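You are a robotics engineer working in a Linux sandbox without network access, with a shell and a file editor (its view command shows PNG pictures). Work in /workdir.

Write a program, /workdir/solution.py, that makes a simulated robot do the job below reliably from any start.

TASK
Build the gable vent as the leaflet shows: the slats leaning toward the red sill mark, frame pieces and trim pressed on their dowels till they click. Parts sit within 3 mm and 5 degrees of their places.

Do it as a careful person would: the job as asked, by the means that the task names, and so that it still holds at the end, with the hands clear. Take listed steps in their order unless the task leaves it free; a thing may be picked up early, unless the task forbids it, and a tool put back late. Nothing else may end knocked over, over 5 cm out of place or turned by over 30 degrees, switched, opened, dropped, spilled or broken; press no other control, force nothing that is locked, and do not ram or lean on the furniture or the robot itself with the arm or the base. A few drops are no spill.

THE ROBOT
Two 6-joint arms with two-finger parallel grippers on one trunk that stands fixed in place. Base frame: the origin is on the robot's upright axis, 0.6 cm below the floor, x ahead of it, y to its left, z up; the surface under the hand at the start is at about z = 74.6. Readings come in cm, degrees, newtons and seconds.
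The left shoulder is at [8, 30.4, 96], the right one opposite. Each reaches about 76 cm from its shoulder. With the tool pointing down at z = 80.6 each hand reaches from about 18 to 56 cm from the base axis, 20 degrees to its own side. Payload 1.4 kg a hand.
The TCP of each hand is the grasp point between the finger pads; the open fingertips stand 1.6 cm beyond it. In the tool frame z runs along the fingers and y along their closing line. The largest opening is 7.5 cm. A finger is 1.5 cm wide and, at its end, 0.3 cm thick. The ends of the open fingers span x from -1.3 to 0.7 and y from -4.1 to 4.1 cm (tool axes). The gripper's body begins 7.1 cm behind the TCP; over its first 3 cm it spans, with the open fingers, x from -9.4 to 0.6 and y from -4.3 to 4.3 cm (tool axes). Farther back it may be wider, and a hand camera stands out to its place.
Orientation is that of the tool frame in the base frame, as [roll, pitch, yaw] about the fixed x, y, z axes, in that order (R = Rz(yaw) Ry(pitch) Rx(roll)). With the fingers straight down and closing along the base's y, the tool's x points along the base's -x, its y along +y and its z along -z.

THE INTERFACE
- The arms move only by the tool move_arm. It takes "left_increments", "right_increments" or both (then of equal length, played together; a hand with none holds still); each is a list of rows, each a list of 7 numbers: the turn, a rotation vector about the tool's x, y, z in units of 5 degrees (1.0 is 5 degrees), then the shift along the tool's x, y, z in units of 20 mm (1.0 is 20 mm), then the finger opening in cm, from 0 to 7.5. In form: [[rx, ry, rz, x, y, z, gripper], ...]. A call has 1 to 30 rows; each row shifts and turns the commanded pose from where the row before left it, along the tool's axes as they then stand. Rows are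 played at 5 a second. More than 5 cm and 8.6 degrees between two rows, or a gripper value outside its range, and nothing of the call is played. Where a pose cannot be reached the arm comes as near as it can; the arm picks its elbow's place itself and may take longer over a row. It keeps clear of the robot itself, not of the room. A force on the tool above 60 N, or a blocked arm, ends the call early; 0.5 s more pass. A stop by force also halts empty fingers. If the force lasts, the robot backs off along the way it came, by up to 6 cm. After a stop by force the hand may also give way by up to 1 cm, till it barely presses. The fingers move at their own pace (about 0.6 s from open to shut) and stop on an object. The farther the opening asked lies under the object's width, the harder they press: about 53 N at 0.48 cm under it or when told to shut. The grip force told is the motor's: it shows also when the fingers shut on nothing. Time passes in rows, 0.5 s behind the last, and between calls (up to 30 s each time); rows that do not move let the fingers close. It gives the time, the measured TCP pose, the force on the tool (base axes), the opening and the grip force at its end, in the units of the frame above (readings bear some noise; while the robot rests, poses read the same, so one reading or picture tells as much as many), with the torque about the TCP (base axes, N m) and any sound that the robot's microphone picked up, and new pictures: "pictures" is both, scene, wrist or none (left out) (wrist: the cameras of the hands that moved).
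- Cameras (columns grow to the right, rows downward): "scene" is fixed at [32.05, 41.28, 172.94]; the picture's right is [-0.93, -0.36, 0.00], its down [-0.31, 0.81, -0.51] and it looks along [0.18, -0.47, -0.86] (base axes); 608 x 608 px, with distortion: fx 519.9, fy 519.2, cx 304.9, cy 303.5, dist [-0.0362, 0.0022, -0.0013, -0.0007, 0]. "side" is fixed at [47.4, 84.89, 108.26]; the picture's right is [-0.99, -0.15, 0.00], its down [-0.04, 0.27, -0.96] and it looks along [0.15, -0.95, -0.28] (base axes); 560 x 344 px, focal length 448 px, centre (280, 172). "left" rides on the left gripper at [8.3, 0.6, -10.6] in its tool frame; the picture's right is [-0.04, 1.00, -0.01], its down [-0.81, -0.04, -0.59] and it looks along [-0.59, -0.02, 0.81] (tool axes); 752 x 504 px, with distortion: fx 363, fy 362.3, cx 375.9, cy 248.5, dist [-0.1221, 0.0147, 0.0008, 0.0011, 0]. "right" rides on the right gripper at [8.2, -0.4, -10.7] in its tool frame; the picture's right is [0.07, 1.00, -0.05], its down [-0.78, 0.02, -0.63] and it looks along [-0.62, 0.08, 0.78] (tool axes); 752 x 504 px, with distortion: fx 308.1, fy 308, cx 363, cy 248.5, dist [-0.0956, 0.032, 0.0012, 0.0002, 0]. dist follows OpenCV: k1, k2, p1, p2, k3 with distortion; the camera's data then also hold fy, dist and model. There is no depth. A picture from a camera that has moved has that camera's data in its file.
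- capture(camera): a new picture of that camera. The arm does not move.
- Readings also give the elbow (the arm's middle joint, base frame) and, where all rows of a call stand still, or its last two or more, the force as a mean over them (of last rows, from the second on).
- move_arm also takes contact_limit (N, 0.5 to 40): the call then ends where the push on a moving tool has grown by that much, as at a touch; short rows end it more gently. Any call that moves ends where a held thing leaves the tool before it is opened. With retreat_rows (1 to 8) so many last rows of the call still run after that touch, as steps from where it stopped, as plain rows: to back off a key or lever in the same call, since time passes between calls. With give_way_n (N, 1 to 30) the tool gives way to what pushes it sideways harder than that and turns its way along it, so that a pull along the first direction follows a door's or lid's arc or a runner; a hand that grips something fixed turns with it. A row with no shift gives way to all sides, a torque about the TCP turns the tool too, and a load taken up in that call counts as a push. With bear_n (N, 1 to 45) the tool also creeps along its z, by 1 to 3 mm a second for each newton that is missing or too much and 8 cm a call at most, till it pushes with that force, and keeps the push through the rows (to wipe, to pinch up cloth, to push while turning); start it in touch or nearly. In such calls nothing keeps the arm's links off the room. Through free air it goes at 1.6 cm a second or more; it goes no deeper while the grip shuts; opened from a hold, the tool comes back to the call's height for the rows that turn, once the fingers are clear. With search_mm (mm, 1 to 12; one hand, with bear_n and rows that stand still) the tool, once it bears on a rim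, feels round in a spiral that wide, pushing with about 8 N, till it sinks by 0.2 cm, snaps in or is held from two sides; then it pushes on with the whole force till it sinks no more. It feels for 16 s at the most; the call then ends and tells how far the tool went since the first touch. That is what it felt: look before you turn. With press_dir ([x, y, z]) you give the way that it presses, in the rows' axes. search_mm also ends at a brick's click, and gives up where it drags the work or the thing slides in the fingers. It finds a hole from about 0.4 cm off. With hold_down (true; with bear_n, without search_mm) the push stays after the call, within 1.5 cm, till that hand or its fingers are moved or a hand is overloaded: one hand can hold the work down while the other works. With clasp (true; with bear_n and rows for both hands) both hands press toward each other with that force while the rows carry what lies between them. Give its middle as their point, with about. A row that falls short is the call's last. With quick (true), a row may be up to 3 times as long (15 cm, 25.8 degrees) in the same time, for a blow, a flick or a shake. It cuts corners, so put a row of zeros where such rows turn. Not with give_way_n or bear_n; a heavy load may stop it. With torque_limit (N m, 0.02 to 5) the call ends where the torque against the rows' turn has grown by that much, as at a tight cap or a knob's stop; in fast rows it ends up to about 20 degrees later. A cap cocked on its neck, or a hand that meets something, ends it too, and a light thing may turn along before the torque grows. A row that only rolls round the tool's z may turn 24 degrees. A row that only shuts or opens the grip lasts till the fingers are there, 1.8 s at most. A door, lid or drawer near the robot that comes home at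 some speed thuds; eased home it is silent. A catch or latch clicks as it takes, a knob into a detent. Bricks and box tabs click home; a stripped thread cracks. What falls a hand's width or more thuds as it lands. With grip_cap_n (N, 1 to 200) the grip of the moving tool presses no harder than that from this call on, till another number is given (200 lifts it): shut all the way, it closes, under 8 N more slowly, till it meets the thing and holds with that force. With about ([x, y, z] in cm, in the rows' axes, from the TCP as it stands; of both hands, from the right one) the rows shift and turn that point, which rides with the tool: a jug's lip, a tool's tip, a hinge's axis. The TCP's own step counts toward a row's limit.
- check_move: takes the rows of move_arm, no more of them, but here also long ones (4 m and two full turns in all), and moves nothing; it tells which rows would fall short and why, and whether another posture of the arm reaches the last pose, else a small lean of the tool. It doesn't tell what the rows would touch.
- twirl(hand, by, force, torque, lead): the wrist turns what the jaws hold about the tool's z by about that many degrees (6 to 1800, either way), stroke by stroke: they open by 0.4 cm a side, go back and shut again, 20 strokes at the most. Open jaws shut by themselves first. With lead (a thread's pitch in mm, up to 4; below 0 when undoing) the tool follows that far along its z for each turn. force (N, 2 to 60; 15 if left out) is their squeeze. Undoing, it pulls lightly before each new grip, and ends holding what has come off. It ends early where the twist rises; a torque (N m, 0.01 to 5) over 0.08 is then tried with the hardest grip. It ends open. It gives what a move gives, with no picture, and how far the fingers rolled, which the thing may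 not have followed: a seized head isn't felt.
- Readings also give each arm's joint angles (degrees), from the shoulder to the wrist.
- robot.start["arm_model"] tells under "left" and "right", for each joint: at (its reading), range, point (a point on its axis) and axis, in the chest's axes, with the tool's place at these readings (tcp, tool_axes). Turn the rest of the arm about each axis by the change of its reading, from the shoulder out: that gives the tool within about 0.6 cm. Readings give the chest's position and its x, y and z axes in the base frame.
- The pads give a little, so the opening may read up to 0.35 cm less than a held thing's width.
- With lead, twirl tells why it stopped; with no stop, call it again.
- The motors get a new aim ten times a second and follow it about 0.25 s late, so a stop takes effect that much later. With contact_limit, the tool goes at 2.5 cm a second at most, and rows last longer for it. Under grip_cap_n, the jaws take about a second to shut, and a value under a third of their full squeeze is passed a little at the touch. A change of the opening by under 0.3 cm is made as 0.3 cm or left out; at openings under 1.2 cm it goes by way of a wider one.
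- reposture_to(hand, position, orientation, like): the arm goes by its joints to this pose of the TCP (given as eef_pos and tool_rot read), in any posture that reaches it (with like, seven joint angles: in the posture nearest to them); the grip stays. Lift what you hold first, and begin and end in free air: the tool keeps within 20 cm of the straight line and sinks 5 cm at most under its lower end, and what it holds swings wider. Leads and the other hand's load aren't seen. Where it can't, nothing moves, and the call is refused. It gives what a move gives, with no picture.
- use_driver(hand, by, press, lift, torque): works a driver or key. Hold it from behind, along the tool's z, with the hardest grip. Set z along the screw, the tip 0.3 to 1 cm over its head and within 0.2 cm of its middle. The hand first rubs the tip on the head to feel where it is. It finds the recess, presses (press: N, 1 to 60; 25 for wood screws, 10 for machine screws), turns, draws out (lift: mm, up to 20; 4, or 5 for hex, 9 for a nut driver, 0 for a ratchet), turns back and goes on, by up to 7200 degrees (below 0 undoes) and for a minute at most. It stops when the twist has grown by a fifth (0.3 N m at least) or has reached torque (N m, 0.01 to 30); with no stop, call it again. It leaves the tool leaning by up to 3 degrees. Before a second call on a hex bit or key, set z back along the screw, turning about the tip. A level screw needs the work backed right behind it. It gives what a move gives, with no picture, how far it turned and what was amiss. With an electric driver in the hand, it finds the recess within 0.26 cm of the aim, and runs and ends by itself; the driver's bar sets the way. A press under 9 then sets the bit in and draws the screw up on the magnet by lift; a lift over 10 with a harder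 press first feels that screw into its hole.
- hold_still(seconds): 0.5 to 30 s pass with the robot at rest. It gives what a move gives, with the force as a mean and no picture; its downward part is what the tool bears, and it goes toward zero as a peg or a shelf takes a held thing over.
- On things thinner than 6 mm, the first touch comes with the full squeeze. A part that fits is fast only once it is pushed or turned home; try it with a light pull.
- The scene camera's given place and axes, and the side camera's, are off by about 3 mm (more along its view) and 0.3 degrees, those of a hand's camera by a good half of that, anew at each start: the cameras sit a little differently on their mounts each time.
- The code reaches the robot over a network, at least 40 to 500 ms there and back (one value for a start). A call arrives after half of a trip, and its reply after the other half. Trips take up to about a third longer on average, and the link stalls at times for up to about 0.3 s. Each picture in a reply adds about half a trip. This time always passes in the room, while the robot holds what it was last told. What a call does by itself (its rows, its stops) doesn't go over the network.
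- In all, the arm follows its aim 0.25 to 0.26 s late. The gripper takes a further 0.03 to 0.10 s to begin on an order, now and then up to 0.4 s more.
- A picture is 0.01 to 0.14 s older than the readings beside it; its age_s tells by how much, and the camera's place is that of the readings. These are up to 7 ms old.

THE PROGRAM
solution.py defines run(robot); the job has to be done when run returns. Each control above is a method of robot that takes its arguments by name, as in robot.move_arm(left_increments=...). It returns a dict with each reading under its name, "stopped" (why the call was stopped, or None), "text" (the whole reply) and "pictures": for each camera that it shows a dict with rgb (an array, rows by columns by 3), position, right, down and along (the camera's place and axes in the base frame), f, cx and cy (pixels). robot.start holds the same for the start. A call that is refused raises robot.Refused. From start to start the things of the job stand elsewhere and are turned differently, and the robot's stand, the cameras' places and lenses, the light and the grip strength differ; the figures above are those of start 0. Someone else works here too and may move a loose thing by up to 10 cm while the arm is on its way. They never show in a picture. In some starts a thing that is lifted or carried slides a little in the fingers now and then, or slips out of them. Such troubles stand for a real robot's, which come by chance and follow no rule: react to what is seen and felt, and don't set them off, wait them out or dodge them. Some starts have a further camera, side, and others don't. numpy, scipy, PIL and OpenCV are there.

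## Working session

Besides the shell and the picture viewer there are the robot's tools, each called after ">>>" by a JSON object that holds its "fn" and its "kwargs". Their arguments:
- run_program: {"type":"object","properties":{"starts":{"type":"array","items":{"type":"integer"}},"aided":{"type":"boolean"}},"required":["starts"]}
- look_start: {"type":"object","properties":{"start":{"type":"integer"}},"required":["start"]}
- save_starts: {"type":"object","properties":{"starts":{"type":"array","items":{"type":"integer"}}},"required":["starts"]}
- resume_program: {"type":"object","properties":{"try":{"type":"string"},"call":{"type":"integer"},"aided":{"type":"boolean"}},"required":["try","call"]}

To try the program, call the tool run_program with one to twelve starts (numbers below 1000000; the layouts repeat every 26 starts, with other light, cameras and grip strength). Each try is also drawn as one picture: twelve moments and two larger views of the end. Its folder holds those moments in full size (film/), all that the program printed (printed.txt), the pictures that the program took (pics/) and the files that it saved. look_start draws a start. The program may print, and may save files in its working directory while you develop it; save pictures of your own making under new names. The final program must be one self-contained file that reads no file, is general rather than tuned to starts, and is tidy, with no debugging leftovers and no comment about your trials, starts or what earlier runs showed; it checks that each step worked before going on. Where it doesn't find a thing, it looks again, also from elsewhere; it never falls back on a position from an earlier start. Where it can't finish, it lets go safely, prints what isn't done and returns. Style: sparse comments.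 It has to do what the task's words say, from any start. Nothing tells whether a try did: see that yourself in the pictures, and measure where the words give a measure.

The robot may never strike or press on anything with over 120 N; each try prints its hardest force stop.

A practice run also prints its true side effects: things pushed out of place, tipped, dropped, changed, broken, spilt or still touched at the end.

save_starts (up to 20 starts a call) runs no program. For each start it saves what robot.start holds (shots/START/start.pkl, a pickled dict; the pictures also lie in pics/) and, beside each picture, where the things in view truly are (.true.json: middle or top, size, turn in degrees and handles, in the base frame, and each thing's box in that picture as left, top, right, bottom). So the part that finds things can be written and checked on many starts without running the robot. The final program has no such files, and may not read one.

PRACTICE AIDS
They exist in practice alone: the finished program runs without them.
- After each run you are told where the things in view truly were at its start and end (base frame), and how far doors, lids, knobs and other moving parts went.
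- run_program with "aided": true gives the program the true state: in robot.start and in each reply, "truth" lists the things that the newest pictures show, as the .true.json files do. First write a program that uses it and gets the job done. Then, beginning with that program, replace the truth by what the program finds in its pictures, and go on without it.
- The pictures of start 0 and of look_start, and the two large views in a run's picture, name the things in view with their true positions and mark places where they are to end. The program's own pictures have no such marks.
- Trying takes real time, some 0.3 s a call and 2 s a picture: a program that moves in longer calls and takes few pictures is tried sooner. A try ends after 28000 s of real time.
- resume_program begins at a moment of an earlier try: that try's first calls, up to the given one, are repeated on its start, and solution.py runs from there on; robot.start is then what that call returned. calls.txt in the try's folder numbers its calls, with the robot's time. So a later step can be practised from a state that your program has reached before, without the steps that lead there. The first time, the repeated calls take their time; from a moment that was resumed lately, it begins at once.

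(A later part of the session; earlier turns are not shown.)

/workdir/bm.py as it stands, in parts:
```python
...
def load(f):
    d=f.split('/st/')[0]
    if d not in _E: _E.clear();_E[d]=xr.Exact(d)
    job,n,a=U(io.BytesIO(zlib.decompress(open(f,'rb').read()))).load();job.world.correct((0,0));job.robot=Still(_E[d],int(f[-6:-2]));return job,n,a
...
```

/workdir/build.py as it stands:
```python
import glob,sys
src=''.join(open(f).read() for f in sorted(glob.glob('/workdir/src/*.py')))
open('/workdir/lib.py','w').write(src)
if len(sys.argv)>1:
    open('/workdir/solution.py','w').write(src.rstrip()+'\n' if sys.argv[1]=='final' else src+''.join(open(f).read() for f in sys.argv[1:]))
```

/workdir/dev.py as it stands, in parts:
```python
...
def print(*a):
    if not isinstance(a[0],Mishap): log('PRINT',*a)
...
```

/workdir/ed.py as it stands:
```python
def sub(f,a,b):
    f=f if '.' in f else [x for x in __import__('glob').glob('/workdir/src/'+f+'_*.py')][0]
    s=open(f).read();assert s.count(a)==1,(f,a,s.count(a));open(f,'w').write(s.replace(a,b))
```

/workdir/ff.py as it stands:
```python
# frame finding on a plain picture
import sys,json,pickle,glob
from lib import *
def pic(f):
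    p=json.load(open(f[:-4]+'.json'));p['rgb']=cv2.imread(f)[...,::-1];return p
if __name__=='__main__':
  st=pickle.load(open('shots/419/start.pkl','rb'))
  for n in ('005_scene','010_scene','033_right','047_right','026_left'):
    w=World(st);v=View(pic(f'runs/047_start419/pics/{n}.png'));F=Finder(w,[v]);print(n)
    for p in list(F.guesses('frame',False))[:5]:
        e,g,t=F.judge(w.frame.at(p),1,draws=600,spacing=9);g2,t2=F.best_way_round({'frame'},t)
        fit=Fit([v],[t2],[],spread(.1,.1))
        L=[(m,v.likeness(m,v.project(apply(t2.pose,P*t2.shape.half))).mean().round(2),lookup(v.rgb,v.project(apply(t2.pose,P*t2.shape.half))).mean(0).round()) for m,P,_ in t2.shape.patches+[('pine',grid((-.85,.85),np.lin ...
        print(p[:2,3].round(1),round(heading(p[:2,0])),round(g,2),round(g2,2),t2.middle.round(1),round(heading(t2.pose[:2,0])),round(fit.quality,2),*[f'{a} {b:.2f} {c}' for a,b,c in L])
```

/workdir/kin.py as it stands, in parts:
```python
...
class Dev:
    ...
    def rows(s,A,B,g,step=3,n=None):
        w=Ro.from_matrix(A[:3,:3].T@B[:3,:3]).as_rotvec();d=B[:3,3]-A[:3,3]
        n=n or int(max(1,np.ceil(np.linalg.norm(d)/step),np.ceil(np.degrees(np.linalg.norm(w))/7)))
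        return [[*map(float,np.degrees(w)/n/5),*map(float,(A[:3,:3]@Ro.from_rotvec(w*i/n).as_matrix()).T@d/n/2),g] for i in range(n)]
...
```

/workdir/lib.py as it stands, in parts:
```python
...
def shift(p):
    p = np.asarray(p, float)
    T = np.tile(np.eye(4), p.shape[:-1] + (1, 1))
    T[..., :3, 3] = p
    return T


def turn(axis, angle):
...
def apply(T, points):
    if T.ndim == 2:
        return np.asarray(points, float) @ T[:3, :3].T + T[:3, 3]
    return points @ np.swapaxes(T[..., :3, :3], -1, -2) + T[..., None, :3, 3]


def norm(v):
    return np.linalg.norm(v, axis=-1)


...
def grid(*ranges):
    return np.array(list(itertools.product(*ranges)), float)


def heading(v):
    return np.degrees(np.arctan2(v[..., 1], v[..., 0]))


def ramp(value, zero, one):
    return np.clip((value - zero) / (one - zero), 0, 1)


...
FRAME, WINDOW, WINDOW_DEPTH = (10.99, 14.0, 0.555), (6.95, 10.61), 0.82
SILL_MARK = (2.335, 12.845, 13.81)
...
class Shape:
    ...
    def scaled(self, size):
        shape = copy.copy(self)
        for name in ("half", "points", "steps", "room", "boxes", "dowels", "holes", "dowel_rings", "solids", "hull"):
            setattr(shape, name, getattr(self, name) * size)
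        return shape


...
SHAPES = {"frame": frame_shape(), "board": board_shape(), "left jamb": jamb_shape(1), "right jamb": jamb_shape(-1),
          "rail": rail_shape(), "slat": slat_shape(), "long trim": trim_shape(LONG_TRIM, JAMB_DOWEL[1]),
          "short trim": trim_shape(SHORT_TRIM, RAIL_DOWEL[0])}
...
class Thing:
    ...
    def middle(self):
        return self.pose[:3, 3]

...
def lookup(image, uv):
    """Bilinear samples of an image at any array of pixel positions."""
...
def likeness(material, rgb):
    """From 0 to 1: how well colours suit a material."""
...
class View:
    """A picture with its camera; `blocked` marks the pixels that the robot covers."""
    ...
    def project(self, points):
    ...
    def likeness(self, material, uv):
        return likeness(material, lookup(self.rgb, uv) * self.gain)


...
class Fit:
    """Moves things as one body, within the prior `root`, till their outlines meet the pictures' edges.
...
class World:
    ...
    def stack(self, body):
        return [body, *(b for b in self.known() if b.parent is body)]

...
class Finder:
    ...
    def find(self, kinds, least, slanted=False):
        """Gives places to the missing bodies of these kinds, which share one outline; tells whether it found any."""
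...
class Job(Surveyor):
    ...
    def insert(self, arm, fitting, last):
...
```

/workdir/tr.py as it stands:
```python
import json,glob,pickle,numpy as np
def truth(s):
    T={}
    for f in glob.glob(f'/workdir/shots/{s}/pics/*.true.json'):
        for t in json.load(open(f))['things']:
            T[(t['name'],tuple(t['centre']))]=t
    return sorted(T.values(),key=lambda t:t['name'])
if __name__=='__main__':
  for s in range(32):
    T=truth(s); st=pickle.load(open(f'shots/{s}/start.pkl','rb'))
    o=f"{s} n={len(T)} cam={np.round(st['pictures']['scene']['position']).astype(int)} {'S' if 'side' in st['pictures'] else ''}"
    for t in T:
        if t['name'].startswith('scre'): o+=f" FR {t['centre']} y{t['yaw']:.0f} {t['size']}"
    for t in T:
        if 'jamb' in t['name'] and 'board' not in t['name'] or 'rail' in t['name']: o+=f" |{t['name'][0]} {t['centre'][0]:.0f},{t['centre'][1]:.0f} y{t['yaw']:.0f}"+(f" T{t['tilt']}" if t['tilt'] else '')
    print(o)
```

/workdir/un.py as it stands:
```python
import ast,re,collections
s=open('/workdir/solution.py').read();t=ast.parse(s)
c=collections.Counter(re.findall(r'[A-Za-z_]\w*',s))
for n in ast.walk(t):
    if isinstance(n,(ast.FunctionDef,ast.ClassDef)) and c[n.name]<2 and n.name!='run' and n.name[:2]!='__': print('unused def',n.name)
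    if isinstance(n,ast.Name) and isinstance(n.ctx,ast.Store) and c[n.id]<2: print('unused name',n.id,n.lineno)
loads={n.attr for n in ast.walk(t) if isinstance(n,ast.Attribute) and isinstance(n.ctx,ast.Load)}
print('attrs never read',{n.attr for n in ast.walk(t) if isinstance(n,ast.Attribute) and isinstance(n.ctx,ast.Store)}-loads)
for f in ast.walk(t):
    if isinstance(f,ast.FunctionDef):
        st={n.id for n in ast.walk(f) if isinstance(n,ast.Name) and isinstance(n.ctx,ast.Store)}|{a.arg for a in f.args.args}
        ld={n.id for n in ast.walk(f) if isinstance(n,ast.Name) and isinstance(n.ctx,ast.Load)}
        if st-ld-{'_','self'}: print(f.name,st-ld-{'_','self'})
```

```bash
cd /workdir && python3 build.py >/dev/null; md5sum solution.py; cat > sm.py <<'E'
# sill-mark colours over all starts' scene pictures
import glob,pickle,sys
from lib import *
from ff import pic
from tr import truth
S={}
for d in sorted(glob.glob('runs/*_start*')):
    f=sorted(glob.glob(d+'/pics/*_scene.png'))
    if f:
        s=int(d.split('start')[1]); g=f[1] if len(f)>1 and int(f[1].split('/')[-1][:3])<8 else f[0]
        if s not in S or '000_' in S[s]: S[s]=g
for d in glob.glob('shots/*'):
    S.setdefault(int(d.split('/')[1]),glob.glob(d+'/pics/*scene.png')[0])
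out={}
for s,f in sorted(S.items()):
    t=[t for t in truth(s%26) if t['name'].startswith('scre')][0]
    v=View(pic(f)); size=t['size'][1]/28
    sh=SHAPES['frame'].scaled(size)
    best=None
    for dz in (-1,0,1):
        pose=shift((*t['centre'][:2],t['foot_top_z'][0]+sh.half[2]+dz))@turn('z',t['yaw'])
        fit=Fit([v],[Thing('frame',sh,pose)],[],np.diag((.05,.05,2,.7,.7,.3,.03)),draws=3000)
        if best is None or fit.quality>best.quality: best=fit
    out[s]=(f,best.pose,size*(1+best.growth),best.quality)
    print(s,f[-13:],round(best.quality,2),end=' | ')
pickle.dump(out,open('sm.pkl','wb'))
E
time python3 sm.py
```

```text
8836244c043e73b9293307b04e93fbf6  solution.py
0 005_scene.png 0.72 | 1 003_scene.png 0.8 | 2 004_scene.png 0.72 | 3 004_scene.png 0.76 | 4 004_scene.png 0.72 | 5 004_scene.png 0.79 | 6 004_scene.png 0.72 | 7 004_scene.png 0.79 | 8 004_scene.png 0.53 | 9 004_scene.png 0.72 | 10 004_scene.png 0.77 | 11 004_scene.png 0.69 | 12 005_scene.png 0.78 | 13 004_scene.png 0.71 | 14 005_scene.png 0.69 | 15 005_scene.png 0.8 | 16 005_scene.png 0.7 | 17 005_scene.png 0.74 | 18 004_scene.png 0.74 | 19 005_scene.png 0.69 | 20 005_scene.png 0.75 | 21 005_scene.png 0.8 | 22 005_scene.png 0.61 | 23 005_scene.png 0.74 | 24 005_scene.png 0.73 | 25 005_scene.png 0.68 | 26 005_scene.png 0.81 | 27 005_scene.png 0.53 | 28 005_scene.png 0.78 | 29 000_scene.png 0.77 | 30 000_scene.png 0.46 | 31 005_scene.png 0.78 | 32 005_scene.png 0.39 | 33 005_scene.png 0.76 | 34 005_scene.png 0.65 | 38 005_scene.png 0.25 | 39 005_scene.png 0.77 | 41 005_scene.png 0.79 | 44 005_scene.png 0.59 | 47 005_scene.png 0.72 | 49 005_scene.png 0.76 | 51 005_scene.png 0.51 | 53 005_scene.png 0.72 | 54 005_scene.png 0.5 | 55 005_scene.png 0.76 | 56 005_scene.png 0.74 | 57 005_scene.png 0.75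 | 58 005_scene.png 0.72 | 59 005_scene.png 0.69 | 60 005_scene.png 0.65 | 61 005_scene.png 0.76 | 62 005_scene.png 0.76 | 63 005_scene.png 0.8 | 64 005_scene.png 0.82 | 65 005_scene.png 0.71 | 66 005_scene.png 0.68 | 67 005_scene.png 0.82 | 68 005_scene.png 0.73 | 69 005_scene.png 0.58 | 70 005_scene.png 0.45 | 71 005_scene.png 0.7 | 72 005_scene.png 0.68 | 73 005_scene.png 0.47 | 74 005_scene.png 0.83 | 75 005_scene.png 0.81 | 76 005_scene.png 0.67 | 77 005_scene.png 0.5 | 78 005_scene.png 0.71 | 79 005_scene.png 0.73 | 80 005_scene.png 0.69 | 96 005_scene.png 0.79 | 105 005_scene.png 0.72 | 106 005_scene.png 0.71 | 130 005_scene.png 0.66 | 131 005_scene.png 0.7 | 132 005_scene.png 0.16 | 133 005_scene.png 0.4 | 134 005_scene.png 0.83 | 135 005_scene.png 0.63 | 136 005_scene.png 0.76 | 137 005_scene.png 0.73 | 138 005_scene.png 0.82 | 139 005_scene.png 0.8 | 157 005_scene.png 0.76 | 159 005_scene.png 0.78 | 160 005_scene.png 0.84 | 161 005_scene.png 0.78 | 162 005_scene.png 0.74 | 168 005_scene.png 0.44 | 171 005_scene.png 0.77 | 174 005_scene.png 0.83 | 178 005_scene.png 0.71 | 181 005_scene.png 0.63 | 182 005_scene.png 0.7 | 184 005_scene.png 0.74 | 186 005_scene.png 0.76 | 188 005_scene.png 0.78 | 189 005_scene.png 0.75 | 191 005_scene.png 0.48 | 197 005_scene.png 0.78 | 201 005_scene.png 0.44 | 214 005_scene.png 0.78 | 240 005_scene.png 0.71 | 261 005_scene.png 0.75 | 263 005_scene.png 0.69 | 266 005_scene.png 0.66 | 268 005_scene.png 0.74 | 270 005_scene.png 0.7 | 271 005_scene.png 0.82 | 274 005_scene.png 0.76 | 276 005_scene.png 0.8 | 277 005_scene.png 0.75 | 292 005_scene.png 0.53 | 313 005_scene.png 0.55 | 314 005_scene.png 0.57 | 316 005_scene.png 0.75 | 318 005_scene.png 0.71 | 322 005_scene.png 0.31 | 324 005_scene.png 0.73 | 325 005_scene.png 0.75 | 330 005_scene.png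 0.82 | 331 005_scene.png 0.68 | 332 005_scene.png 0.69 | 333 005_scene.png 0.69 | 334 005_scene.png 0.55 | 335 005_scene.png 0.7 | 336 005_scene.png 0.71 | 337 005_scene.png 0.63 | 344 005_scene.png 0.56 | 348 005_scene.png 0.74 | 370 005_scene.png 0.75 | 396 005_scene.png 0.7 | 405 005_scene.png 0.77 | 416 005_scene.png 0.71 | 419 005_scene.png 0.78 | 421 005_scene.png 0.73 | 423 005_scene.png 0.75 | 424 005_scene.png 0.8 | 425 005_scene.png 0.78 | 427 005_scene.png 0.76 | 430 005_scene.png 0.78 | 433 005_scene.png 0.76 | 500 000_scene.png 0.74 | 501 000_scene.png 0.73 | 502 000_scene.png 0.46 | 503 000_scene.png 0.81 | 504 000_scene.png 0.75 | 505 000_scene.png 0.42 | 506 000_scene.png 0.44 | 507 000_scene.png 0.73 | 508 000_scene.png 0.8 | 510 000_scene.png 0.72 | 511 000_scene.png 0.76 | 512 000_scene.png 0.47 | 513 000_scene.png 0.59 | 514 000_scene.png 0.7 | 515 000_scene.png 0.78 | 516 000_scene.png 0.74 | 517 000_scene.png 0.5 | 518 000_scene.png 0.75 | 
real	0m13.604s
user	0m26.009s
sys	0m0.158s
```

```bash
cd /workdir && cat > sm2.py <<'E'
import pickle
from lib import *
from ff import pic
D=pickle.load(open('sm.pkl','rb'))
tiles=[];rows=[]
for s,(f,pose,size,q) in D.items():
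    if q<.6: continue
    v=View(pic(f))
    G=np.stack(np.meshgrid(np.linspace(-4,4,96),np.linspace(-11.5,-14.5,36),[FRAME[2]]),-1)[:,:,0]*size
    t=lookup(v.rgb,v.project(apply(pose,G))).astype(np.uint8).copy()
    cv2.putText(t,str(s),(0,9),0,.35,(0,0,0));tiles.append(t)
    P=SHAPES['frame'].patches[1][1]*FRAME*size
    a,b=(lookup(v.rgb,v.project(apply(pose@turn('z',k),P))) for k in (0,180))
    def m(c):
        r,g,bb=np.log(c+12).T; return r-g,g-bb
    rows.append((s,likeness('red',a).mean(),likeness('red',b).mean(),*[x.mean() for x in m(a)],*[x.mean() for x in m(b)]))
while len(tiles)%12: tiles.append(0*tiles[0])
M=np.vstack([np.hstack(tiles[i:i+12]) for i in range(0,len(tiles),12)])
cv2.imwrite('v/m.png',M[...,::-1])
R=np.array(rows);R=R[np.argsort(R[:,1])]
np.set_printoptions(suppress=True,precision=2,linewidth=150);print(R[:25]);print(np.percentile(R,[0,5,50,95,100],axis=0))
E
python3 sm2.py
```

```text
[[ 60.     0.     0.    -0.04  -0.01   0.08   0.17]
 [263.     0.     0.     0.02  -0.05   0.15   0.09]
 [ 17.     0.16   0.     0.31   0.03   0.08   0.2 ]
 [419.     0.17   0.     0.3    0.06   0.12   0.17]
 [421.     0.28   0.     0.33  -0.08   0.16   0.08]
 [  2.     0.42   0.     0.38   0.23   0.1    0.23]
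 [157.     0.46   0.     0.37   0.11   0.19   0.29]
 [425.     0.46   0.     0.41  -0.01   0.1    0.16]
 [ 71.     0.51   0.     0.42  -0.03   0.05   0.16]
 [501.     0.53   0.     0.43   0.3    0.08   0.37]
 [ 74.     0.53   0.     0.43   0.06   0.16   0.19]
 [510.     0.53   0.     0.44  -0.13   0.02   0.1 ]
 [137.     0.55   0.     0.46   0.26  -0.01   0.23]
 [138.     0.55   0.     0.44   0.17   0.15   0.31]
 [134.     0.56   0.     0.44   0.09   0.1    0.19]
 [197.     0.57   0.     0.47   0.26   0.16   0.36]
 [ 31.     0.58   0.     0.45  -0.05   0.14   0.15]
 [ 10.     0.58   0.     0.46   0.11   0.06   0.18]
 [ 61.     0.59   0.     0.46   0.03   0.11   0.18]
 [268.     0.59   0.     0.47   0.05   0.07   0.21]
 [ 33.     0.59   0.     0.47   0.14   0.03   0.25]
 [ 14.     0.6    0.     0.49   0.02   0.1    0.11]
 [162.     0.6    0.     0.5    0.16   0.03   0.19]
 [  0.     0.61   0.     0.5    0.12   0.03   0.19]
 [516.     0.62   0.     0.51   0.     0.14   0.19]]
[[  0.     0.     0.    -0.04  -0.2   -0.01   0.08]
 [  6.5    0.46   0.     0.4   -0.13   0.05   0.11]
 [136.     0.77   0.     0.62   0.06   0.13   0.22]
 [507.5    0.92   0.     0.74   0.26   0.21   0.33]
 [518.     1.     0.     0.95   0.36   0.25   0.41]]
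```

View /workdir/v/m.png

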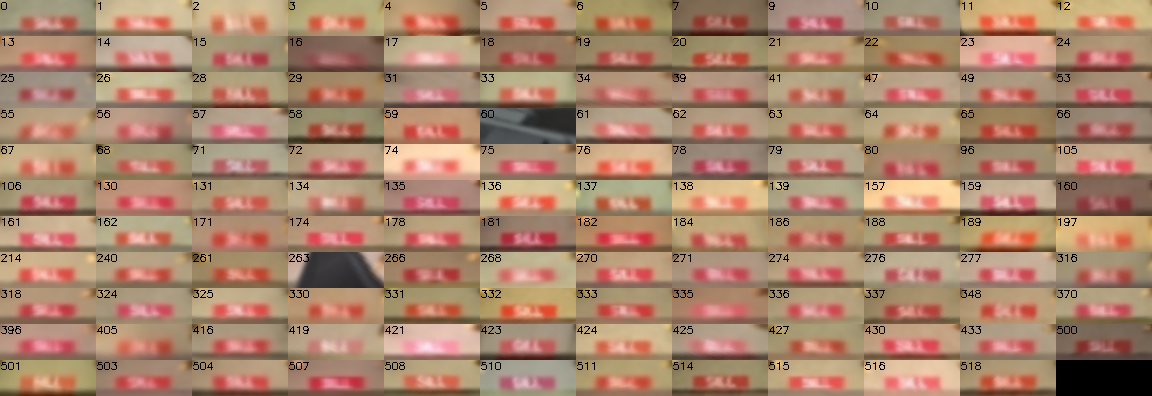

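```bash
cd /workdir && cat > sm3.py <<'E'
import pickle
from lib import *
from ff import pic
D=pickle.load(open('sm.pkl','rb'))
np.set_printoptions(suppress=True,precision=2,linewidth=150)
V={s:(View(pic(f)),pose,size) for s,(f,pose,size,q) in D.items() if q>=.6 and s not in(60,263)}
mark,inner,outer=SILL_MARK
for name,xs in dict(line=np.linspace(-.9,.9,12),ends=np.outer((-1,1),np.linspace(.6,.85,6)).ravel(),ends2=np.outer((-1,1),np.linspace(.55,.9,6)).ravel()).items():
  for fn,f in dict(old=lambda r,y:ramp(r,.3,.55),a=lambda r,y:ramp(r,.25,.45),b=lambda r,y:ramp(r-.3*y,.22,.42),c=lambda r,y:ramp(r-.5*y,.18,.38)).items():
    R=[]
    for s,(v,pose,size) in V.items():
        P=grid(xs,[-(inner+outer)/2],[FRAME[2]])*size
        o=[]
        for k,d in ((0,0),(0,.25),(0,-.25),(180,0)):
            r,g,b=np.log(lookup(v.rgb,v.project(apply(pose@turn('z',k)@shift((d,d,0)),P)))+12).T
            o.append(f(r-g,g-b).mean())
        R.append(o)
    R=np.array(R);print(name,fn,'mark',np.sort(R[:,0])[:5],'off',np.sort(R[:,1:3].min(1))[:4],'pine',np.sort(R[:,3])[-3:])
E
python3 sm3.py
```

```text
line old mark [0.   0.01 0.03 0.04 0.05] off [0. 0. 0. 0.] pine [0. 0. 0.]
line a mark [0.02 0.07 0.09 0.09 0.15] off [0.   0.01 0.01 0.01] pine [0.01 0.01 0.01]
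line b mark [0.04 0.04 0.1  0.12 0.15] off [0.   0.   0.02 0.02] pine [0. 0. 0.]
line c mark [0.04 0.12 0.12 0.13 0.22] off [0.   0.01 0.03 0.03] pine [0.   0.   0.01]
ends old mark [0.   0.01 0.02 0.05 0.08] off [0. 0. 0. 0.] pine [0. 0. 0.]
ends a mark [0.01 0.1  0.11 0.13 0.23] off [0.   0.   0.   0.01] pine [0.01 0.01 0.02]
ends b mark [0.04 0.05 0.14 0.15 0.17] off [0.   0.   0.01 0.02] pine [0. 0. 0.]
ends c mark [0.05 0.12 0.13 0.19 0.24] off [0.   0.01 0.03 0.03] pine [0.   0.   0.02]
ends2 old mark [0.   0.01 0.04 0.07 0.09] off [0. 0. 0. 0.] pine [0. 0. 0.]
ends2 a mark [0.02 0.12 0.12 0.15 0.24] off [0.   0.01 0.01 0.02] pine [0.01 0.01 0.02]
ends2 b mark [0.04 0.07 0.16 0.17 0.18] off [0.   0.   0.03 0.03] pine [0. 0. 0.]
ends2 c mark [0.07 0.12 0.15 0.21 0.26] off [0.01 0.02 0.04 0.05] pine [0.   0.   0.02]
```

```bash
cd /workdir && sed -i 's/P=grid(xs,/P=grid(xs*mark,/' sm3.py && python3 sm3.py
```

```text
line old mark [0.16 0.17 0.28 0.42 0.46] off [0.08 0.09 0.15 0.22] pine [0. 0. 0.]
line a mark [0.35 0.36 0.5  0.53 0.55] off [0.21 0.23 0.34 0.38] pine [0.01 0.01 0.01]
line b mark [0.39 0.43 0.46 0.54 0.56] off [0.24 0.27 0.28 0.32] pine [0. 0. 0.]
line c mark [0.45 0.48 0.51 0.54 0.56] off [0.24 0.27 0.29 0.32] pine [0.   0.   0.01]
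ends old mark [0.36 0.44 0.57 0.79 0.84] off [0.1  0.14 0.19 0.32] pine [0. 0. 0.]
ends a mark [0.7  0.79 0.91 0.98 0.98] off [0.32 0.37 0.47 0.57] pine [0.01 0.01 0.01]
ends b mark [0.8  0.85 0.96 0.98 0.98] off [0.38 0.4  0.4  0.46] pine [0. 0. 0.]
ends c mark [0.92 0.93 0.94 0.97 0.98] off [0.35 0.39 0.47 0.51] pine [0.   0.   0.01]
ends2 old mark [0.32 0.38 0.5  0.73 0.79] off [0.11 0.15 0.2  0.32] pine [0. 0. 0.]
ends2 a mark [0.65 0.71 0.85 0.92 0.93] off [0.31 0.36 0.44 0.55] pine [0.   0.   0.01]
ends2 b mark [0.74 0.76 0.88 0.94 0.94] off [0.36 0.38 0.39 0.46] pine [0. 0. 0.]
ends2 c mark [0.85 0.86 0.86 0.89 0.93] off [0.35 0.39 0.44 0.47] pine [0.   0.   0.01]
```

```bash
cd /workdir && cat > sm4.py <<'E'
import pickle,sys,json
from lib import *
from ff import pic
from tr import truth
D=pickle.load(open('sm.pkl','rb'))
st=pickle.load(open('shots/419/start.pkl','rb'))
bad=[];G=[]
for s,(f,pose,size,q) in D.items():
    if '000_' in f: continue
    w=World(st);v=View(pic(f));F=Finder(w,[v])
    gs=[]
    o=F.best_way_round
    def spy(*a):
        r=o(*a);gs.append(r[0]);return r
    F.best_way_round=spy
    F.find(['frame'],.42)
    t=[t for t in truth(s%26) if t['name'].startswith('scre')][0]
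    G.append(max(gs,default=0))
    if w.frame.local is None: print(s,'none',np.round(gs,2));continue
    d=norm(w.frame.middle[:2]-t['centre'][:2]);a=(heading(w.frame.pose[:2,0])-t['yaw']+180)%360-180
    if d>1.5 or abs(a)>4 or G[-1]<.55: print(s,round(d,1),round(a),np.round(gs,2))
print(np.percentile(G,[0,2,5,25,50]).round(2))
E
time python3 sm4.py; cat > /tmp/e.py <<'E'
import sys; sys.path.insert(0,'/workdir')
from ed import sub
sub('c','        return ramp(red, 0.3, 0.55)\n','        return ramp(red - 0.5 * yellow, 0.18, 0.38)\n')
sub('b','''                 ("red", grid(np.linspace(-0.9, 0.9, 12) * mark, [-(inner + outer) / 2], [t]) / FRAME, 0.4)]''','''                 ("red", grid(beside_lettering, [-(inner + outer) / 2], [t]) / FRAME, 0.4)]''')
sub('b','''    s.patches = [("screen",''','''    beside_lettering = np.outer((-mark, mark), np.linspace(0.6, 0.85, 6)).ravel()
    s.patches = [("screen",''')
E
python3 - < /tmp/e.py && python3 build.py && echo NEW && time python3 sm4.py; md5sum solution.py
```

```text
8 none [0.35 0.34]
12 1.6 0 [0.78 0.11]
17 none [0.31 0.31]
19 1.7 0 [0.69 0.12]
27 1.2 0 [0.53 0.53]
32 none [0.39 0.01]
33 1.7 1 [0.75 0.76]
38 none [0.05 0.01]
49 1.6 0 [0.76 0.76]
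51 1.3 0 [0.51 0.51]
54 none [0.3  0.29]
60 none [0.05 0.05]
70 0.9 0 [0.44 0.03]
73 none [0.03 0.03]
77 none [0.04 0.04]
80 1.5 0 [0.69 0.69]
132 none [0.07 0.05]
133 none [0.03 0.03]
157 2.4 0 [0.76 0.19]
168 none [0.08 0.03]
181 1.7 0 [0.62 0.62]
191 1.4 0 [0.48 0.47]
201 1.6 0 [0.46 0.02]
263 none [0.05 0.05]
277 1.8 0 [0.77 0.77]
292 1.2 0 [0.53 0.54]
313 1.5 0 [0.54 0.53]
314 2.0 -1 [0.57 0.57]
316 1.5 0 [0.75 0.76]
322 none [0.01 0.01]
335 2.0 0 [0.71 0.71]
348 1.8 0 [0.75 0.03]
419 none [0.34 0.34]
421 0.5 0 [0.44 0.44]
433 1.8 1 [0.76 0.76]
[0.01 0.04 0.07 0.68 0.73]
NEW
8 0.5 0 [0.53 0.53]
12 1.6 0 [0.78 0.11]
17 1.9 1 [0.74 0.74]
19 1.7 0 [0.69 0.12]
27 1.2 0 [0.53 0.53]
32 none [0.39 0.01]
33 1.7 1 [0.75 0.76]
38 none [0.05 0.01]
49 1.6 0 [0.76 0.76]
51 1.3 0 [0.51 0.51]
54 0.8 0 [0.5  0.49]
60 none [0.05 0.05]
70 0.9 0 [0.44 0.44]
73 none [0.03 0.03]
77 none [0.04 0.04]
80 1.5 0 [0.69 0.69]
132 none [0.07 0.05]
133 none [0.03 0.03]
157 2.4 0 [0.76 0.19]
168 none [0.08 0.03]
181 1.7 0 [0.62 0.62]
191 1.4 0 [0.48 0.47]
201 1.6 0 [0.46 0.02]
263 none [0.05 0.05]
277 1.8 0 [0.77 0.77]
292 1.2 0 [0.53 0.54]
313 1.5 0 [0.54 0.53]
314 2.0 -1 [0.57 0.57]
316 1.5 0 [0.75 0.76]
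322 none [0.01 0.01]
335 2.0 0 [0.71 0.71]
348 1.8 0 [0.75 0.03]
433 1.8 1 [0.76 0.76]
[0.01 0.04 0.07 0.69 0.73]
8836244c043e73b9293307b04e93fbf6  solution.py
real	1m5.292s
user	1m26.352s
sys	0m0.513s

real	1m4.046s
user	1m25.735s
sys	0m0.378s
```

```bash
cd /workdir && python3 - <<'E'
import pickle,cv2,numpy as np
D=pickle.load(open('sm.pkl','rb'))
T=[]
for s in (32,38,60,73,77,132,133,168,263,322,70,201):
    t=cv2.resize(cv2.imread(D[s][0]),(380,380));cv2.putText(t,str(s),(5,22),0,.8,(0,0,255),2);T.append(t)
cv2.imwrite('v/m.png',np.vstack([np.hstack(T[i:i+4]) for i in (0,4,8)]))
E
```

```text
(no output)
```

View /workdir/v/m.png

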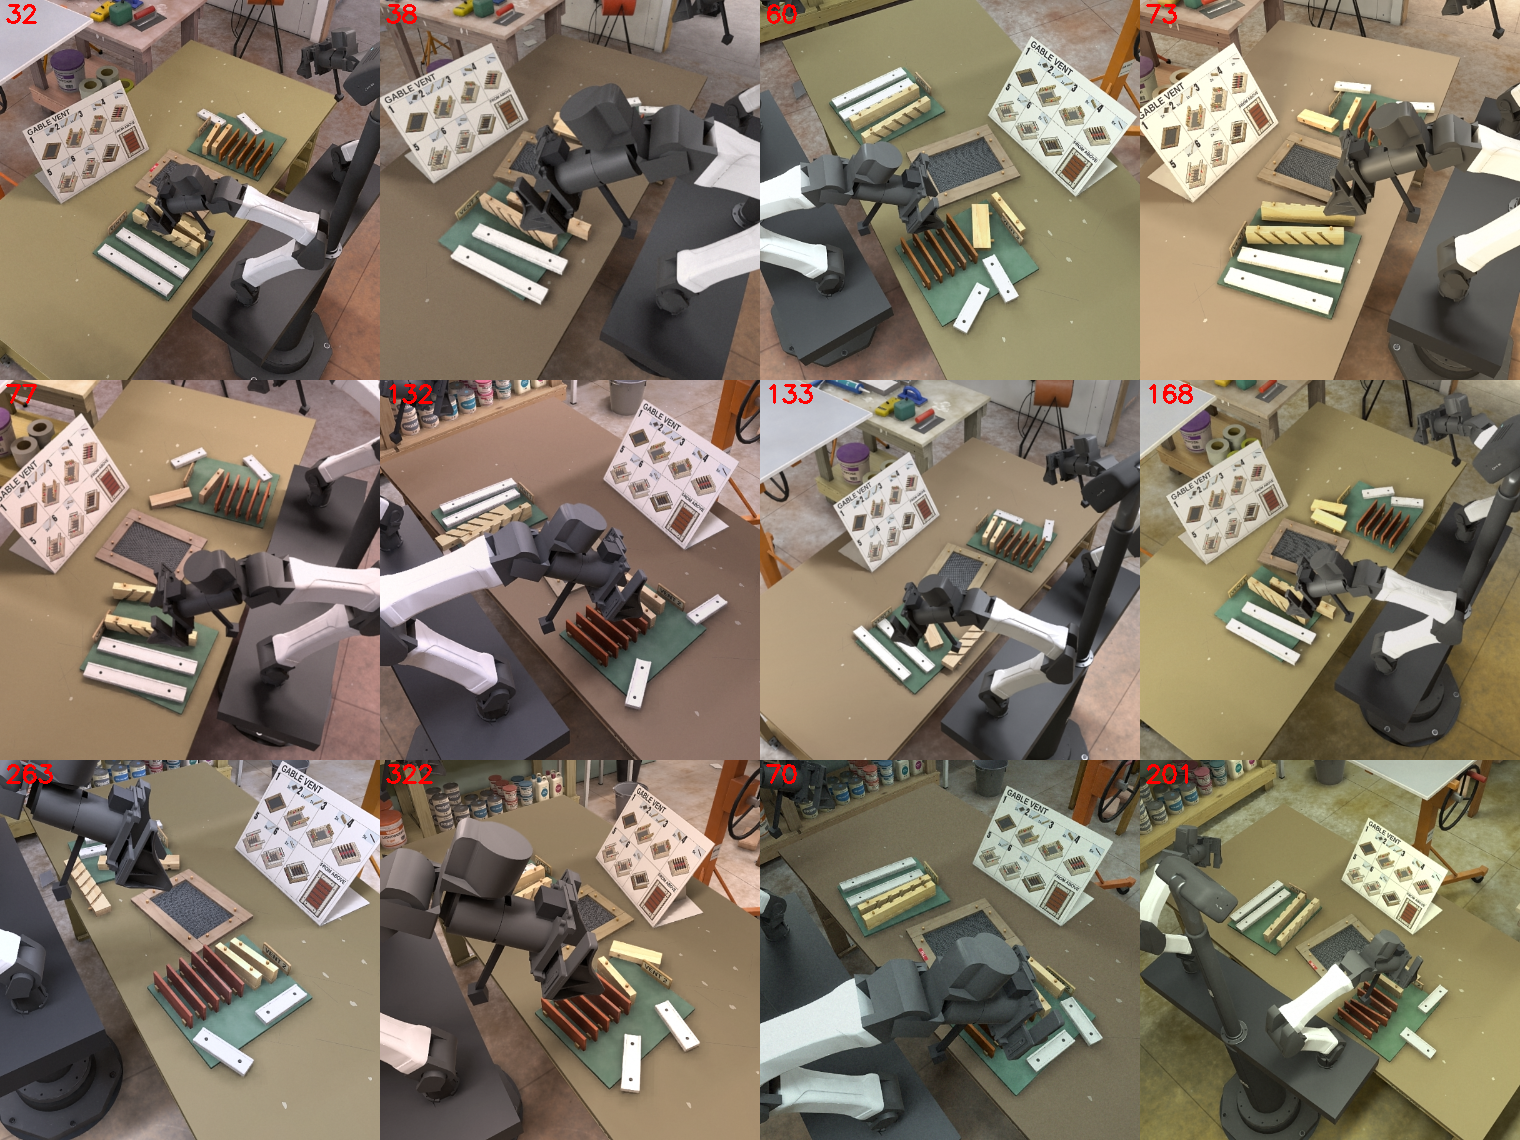

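```bash
cd /workdir && python3 build.py final && python3 un.py; md5sum solution.py; grep -n "open(\|import \|print(" solution.py; grep -n -i "#.*\(trial\|start [0-9]\|run \|layout\|earlier\)" solution.py; sed -n 1,30p solution.py; cat src/j_job.py | sed -n 300,430p
```

```text
attrs never read set()
1b3d8b8addaeb994939defa440784603  solution.py
2:import contextlib
3:import copy
4:import itertools
6:import cv2
7:import numpy as np
8:from scipy.ndimage import grey_erosion
9:from scipy.spatial.transform import Rotation
2173:                print(mishap := error)
2514:            print(mishap)
2525:                print(error)
2533:        print("Stopping:", error)
2536:    print("Not done: " + ", ".join(missing) if missing else "The vent is built.")
"""Builds the gable vent: jambs, rails, slats, long trims, short trims. Units: cm, degrees, newtons."""
import contextlib
import copy
import itertools

import cv2
import numpy as np
from scipy.ndimage import grey_erosion
from scipy.spatial.transform import Rotation

# ---------------------------------------------------------------- geometry

X, Y, Z = np.eye(3)
SIDE = {"left": 1, "right": -1}
OTHER = {"left": "right", "right": "left"}


def shift(p):
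    p = np.asarray(p, float)
    T = np.tile(np.eye(4), p.shape[:-1] + (1, 1))
    T[..., :3, 3] = p
    return T


def turn(axis, angle):
    a = np.radians(np.asarray(angle, float))
    i, j = {"x": (1, 2), "y": (2, 0), "z": (0, 1)}[axis]
    T = np.tile(np.eye(4), a.shape + (1, 1))
    T[..., i, i] = T[..., j, j] = np.cos(a)
    T[..., j, i] = np.sin(a)
        """Looks with both hands at a part and at the frame, either of which may have been shifted."""
        frame = self.world.frame
        if isinstance(part.parent, Arm):
            part.doubt(doubt * np.array((0.3, 4, 0.3)), doubt * np.array((0.35, 0.02, 0.35)), part.parent.pose)
        frame.doubt((0, 0, 0.5 * doubt), (0.2 * doubt, 0.2 * doubt, 0))
        if gone(self.world.stack(frame), self.confirm(part, *self.arms)):
            raise Mishap("the frame has moved", frame.middle)

    def insert(self, arm, fitting, last):
        postures, seen = [arm.solve(fitting.tool(height)) for height in (fitting.top, -1)], 0
        threading = THREADING * ((1.6, 1.3, 1.2) if fitting.part.kind == "rail" else 1)
        first = max((1, -1), key=lambda end: slack(arm.solve(fitting.tool(fitting.top + 1, 4 * end))))
        for attempt in range(10):
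            if attempt % 5 == 0:
                seen = self.oversee(self.world.other(arm), fitting.part, fitting.pose(fitting.top), seen, postures)
                self.check(fitting.part, 1.3)
            height = fitting.heights().max()
            if self.clicked or height < last + (min(0.4 + attempt / 20, 0.56) if fitting.pins else 0.9):
                return
            if self.planner.seating(arm, fitting.seat)[0] > NO + 12 or self.world.inland(self.world.frame.middle) < 4:
                break
            outside, end = 0 < fitting.walls < height + (0.25 if fitting.pins else 1.2), first * (1, -1, -1, 1)[attempt % 4]
            if outside or fitting.pins:
                height, lean = (fitting.walls, threading[0, 1:] * end) if outside else (fitting.pins, ())
                if attempt == 0 or outside:
                    self.glide(arm, fitting.tool(height + 0.8, *lean), 0.6)
                    self.settle(arm, fitting.tool(height + 0.45, *lean), 0.12, fitting.ends, fitting.up, 3)
                    self.check(fitting.part, 0.25)
                stray = shift(RANDOM.normal(0, 0.012 * attempt, 3) * (1, 1, 0))
                self.settle(arm, stray @ fitting.tool(height + 0.2, *lean), 0.07 + 0.03 * outside, fitting.ends, fitting.up, 10)
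            if outside:
                self.push(arm, [fitting.tool(height - depth, tilt * end, along * end) for depth, tilt, along in threading],
                          0 * threading, Z)
                height -= threading[-1, 0]
            if fitting.pins:
                goal = fitting.pins + 0.6 if height > fitting.pins + 1 else last
                self.slide(arm, fitting, height, goal, (3.5 if goal == last else 1.5) + attempt / 2)
            else:
                self.feed(arm, fitting, height, last, attempt)
            self.check(fitting.part, 1)
        raise Mishap(f"the {fitting.seat.name} doesn't go in", self.world.frame.middle)

    def slide(self, arm, fitting, start, end, newtons):
        """Pushes a part in along its way, and eases off where it has got to."""
        share = np.linspace(0, 1, 7 + int(start - end))[1:]
        self.push(arm, [fitting.tool(start + (end - start) * s ** 1.3) for s in share],
                  -np.outer(newtons * share ** 2.5, fitting.up), fitting.ends.mean(0))
        height = np.clip(fitting.heights().mean() + 0.1, end, fitting.top)
        self.push(arm, [fitting.tool(height)] * 2, -np.outer((newtons / 2, 0.3), fitting.up), fitting.ends.mean(0))

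    def feed(self, arm, fitting, start, end, attempt):
        """Wriggles a slat down its slots in short strokes, as one that catches would drag the frame along."""
        share, wriggle = np.linspace(0, 1, 7)[1:], np.array((1, 1, -0.5, -0.5, 0.5, 0)) * (0.5 + attempt / 6)
        upper_side = unit(Z - fitting.up[2] * fitting.up)
        for length in (1.4, 1.8, 2.4):
            goal = max(start - length, end)
            self.push(arm, [fitting.tool(start + (goal - start) * s) for s in share],
                      np.outer(wriggle, upper_side) - np.outer(share * (0.5 + attempt / 3), fitting.up), fitting.ends.mean(0))
            start = np.clip(fitting.heights().mean(), end, fitting.top)
            if goal == end or start > goal + 0.7:
                break
        dragged = abs(fitting.offsets()[:, 0].mean())
        self.world.frame.doubt((0, 0, dragged), (0.7 * dragged, 0.7 * dragged, 0))
        self.push(arm, [fitting.tool(start)] * 2, np.zeros((2, 3)), Z)

    def secure(self, fitting):
        """Presses a part home: till it clicks or, a slat, till it is seen to be down."""
        part, frame = fitting.part, self.world.frame
        (centre, half), holes = part.shape.boxes[0], part.shape.holes
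        span = holes[0] if fitting.pins else 0.6 * half * Y
        presses = [(0, 52), (1, 36), (-1, 36), (0, 60)]
        while not self.clicked:
            self.check(part, 0.5)
            if not presses or not fitting.pins and fitting.heights().max() < 0.25:
                break
            share, most = presses.pop(0)
            place = span * (1, share, 0) + (centre + half) * Z
            self.press(fitting, place, range(12, most + 1, 8) if fitting.pins else (3, most / 6))
            part.doubt((1, 0.2, 0), (0, 0, 0.2))
        if not fitting.pins:
            if fitting.heights().max() > 0.5:
                raise Mishap(f"{fitting.seat.name} isn't down", part.middle)
            part.put(fitting.pose(0), (0.3, 2, 0.3), 0.08, frame)
        elif self.clicked:
            part.put(fitting.pose(0), 0.15, 0.03, frame)
        else:
            if "trim" in part.kind:  # its two faces look much alike, and it only clicks with the beads up
                part.put(part.pose @ turn("y", 180), 1, 0.1)
            raise Mishap(f"the {fitting.seat.name} didn't click", part.middle)
        part.fixed, fitting.seat.part = True, part

    def press(self, fitting, place, forces):
        """Bears on a place of a part with the shut fingers, harder and harder."""
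        part, newtons = fitting.part, 0
        arm, tool, point = self.poise(part, place, forces[-1] * 0.7)
        if not fitting.entered():
            raise Mishap(f"the {fitting.seat.name} has left its place", part.middle)
        try:
            self.touch(arm, tool)
            for force in forces:
                self.push(arm, [tool] * 3, -np.outer(np.linspace(newtons, force, 3), Z), point)
                newtons = force
                if self.clicked:
                    break
            self.push(arm, [tool] * 7, -np.outer(np.linspace(newtons, 0, 7), Z), point)
        except Mishap as mishap:
            print(mishap)
        self.withdraw(arm, Z, 7)
        if not self.clicked:
            self.oversee(self.world.other(arm), part, part.pose)

    def give_up(self):
        for step, arm in itertools.product((self.set_down, self.park), self.arms.values()):
            try:
                if arm.held or step == self.park:
                    step(arm)
            except Exception as error:
                print(error)


def run(robot):
    job = Job(robot)
    try:
        job.build()
    except Exception as error:
        print("Stopping:", error)
        job.give_up()
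    missing = [seat.name for seat in job.seats if not seat.part]
    print("Not done: " + ", ".join(missing) if missing else "The vent is built.")
```

```bash
cd /workdir && cp solution.py /tmp/final_ctx14_a.py && cp -r src /tmp/src_ctx14_a
```

```text
(no output)
```

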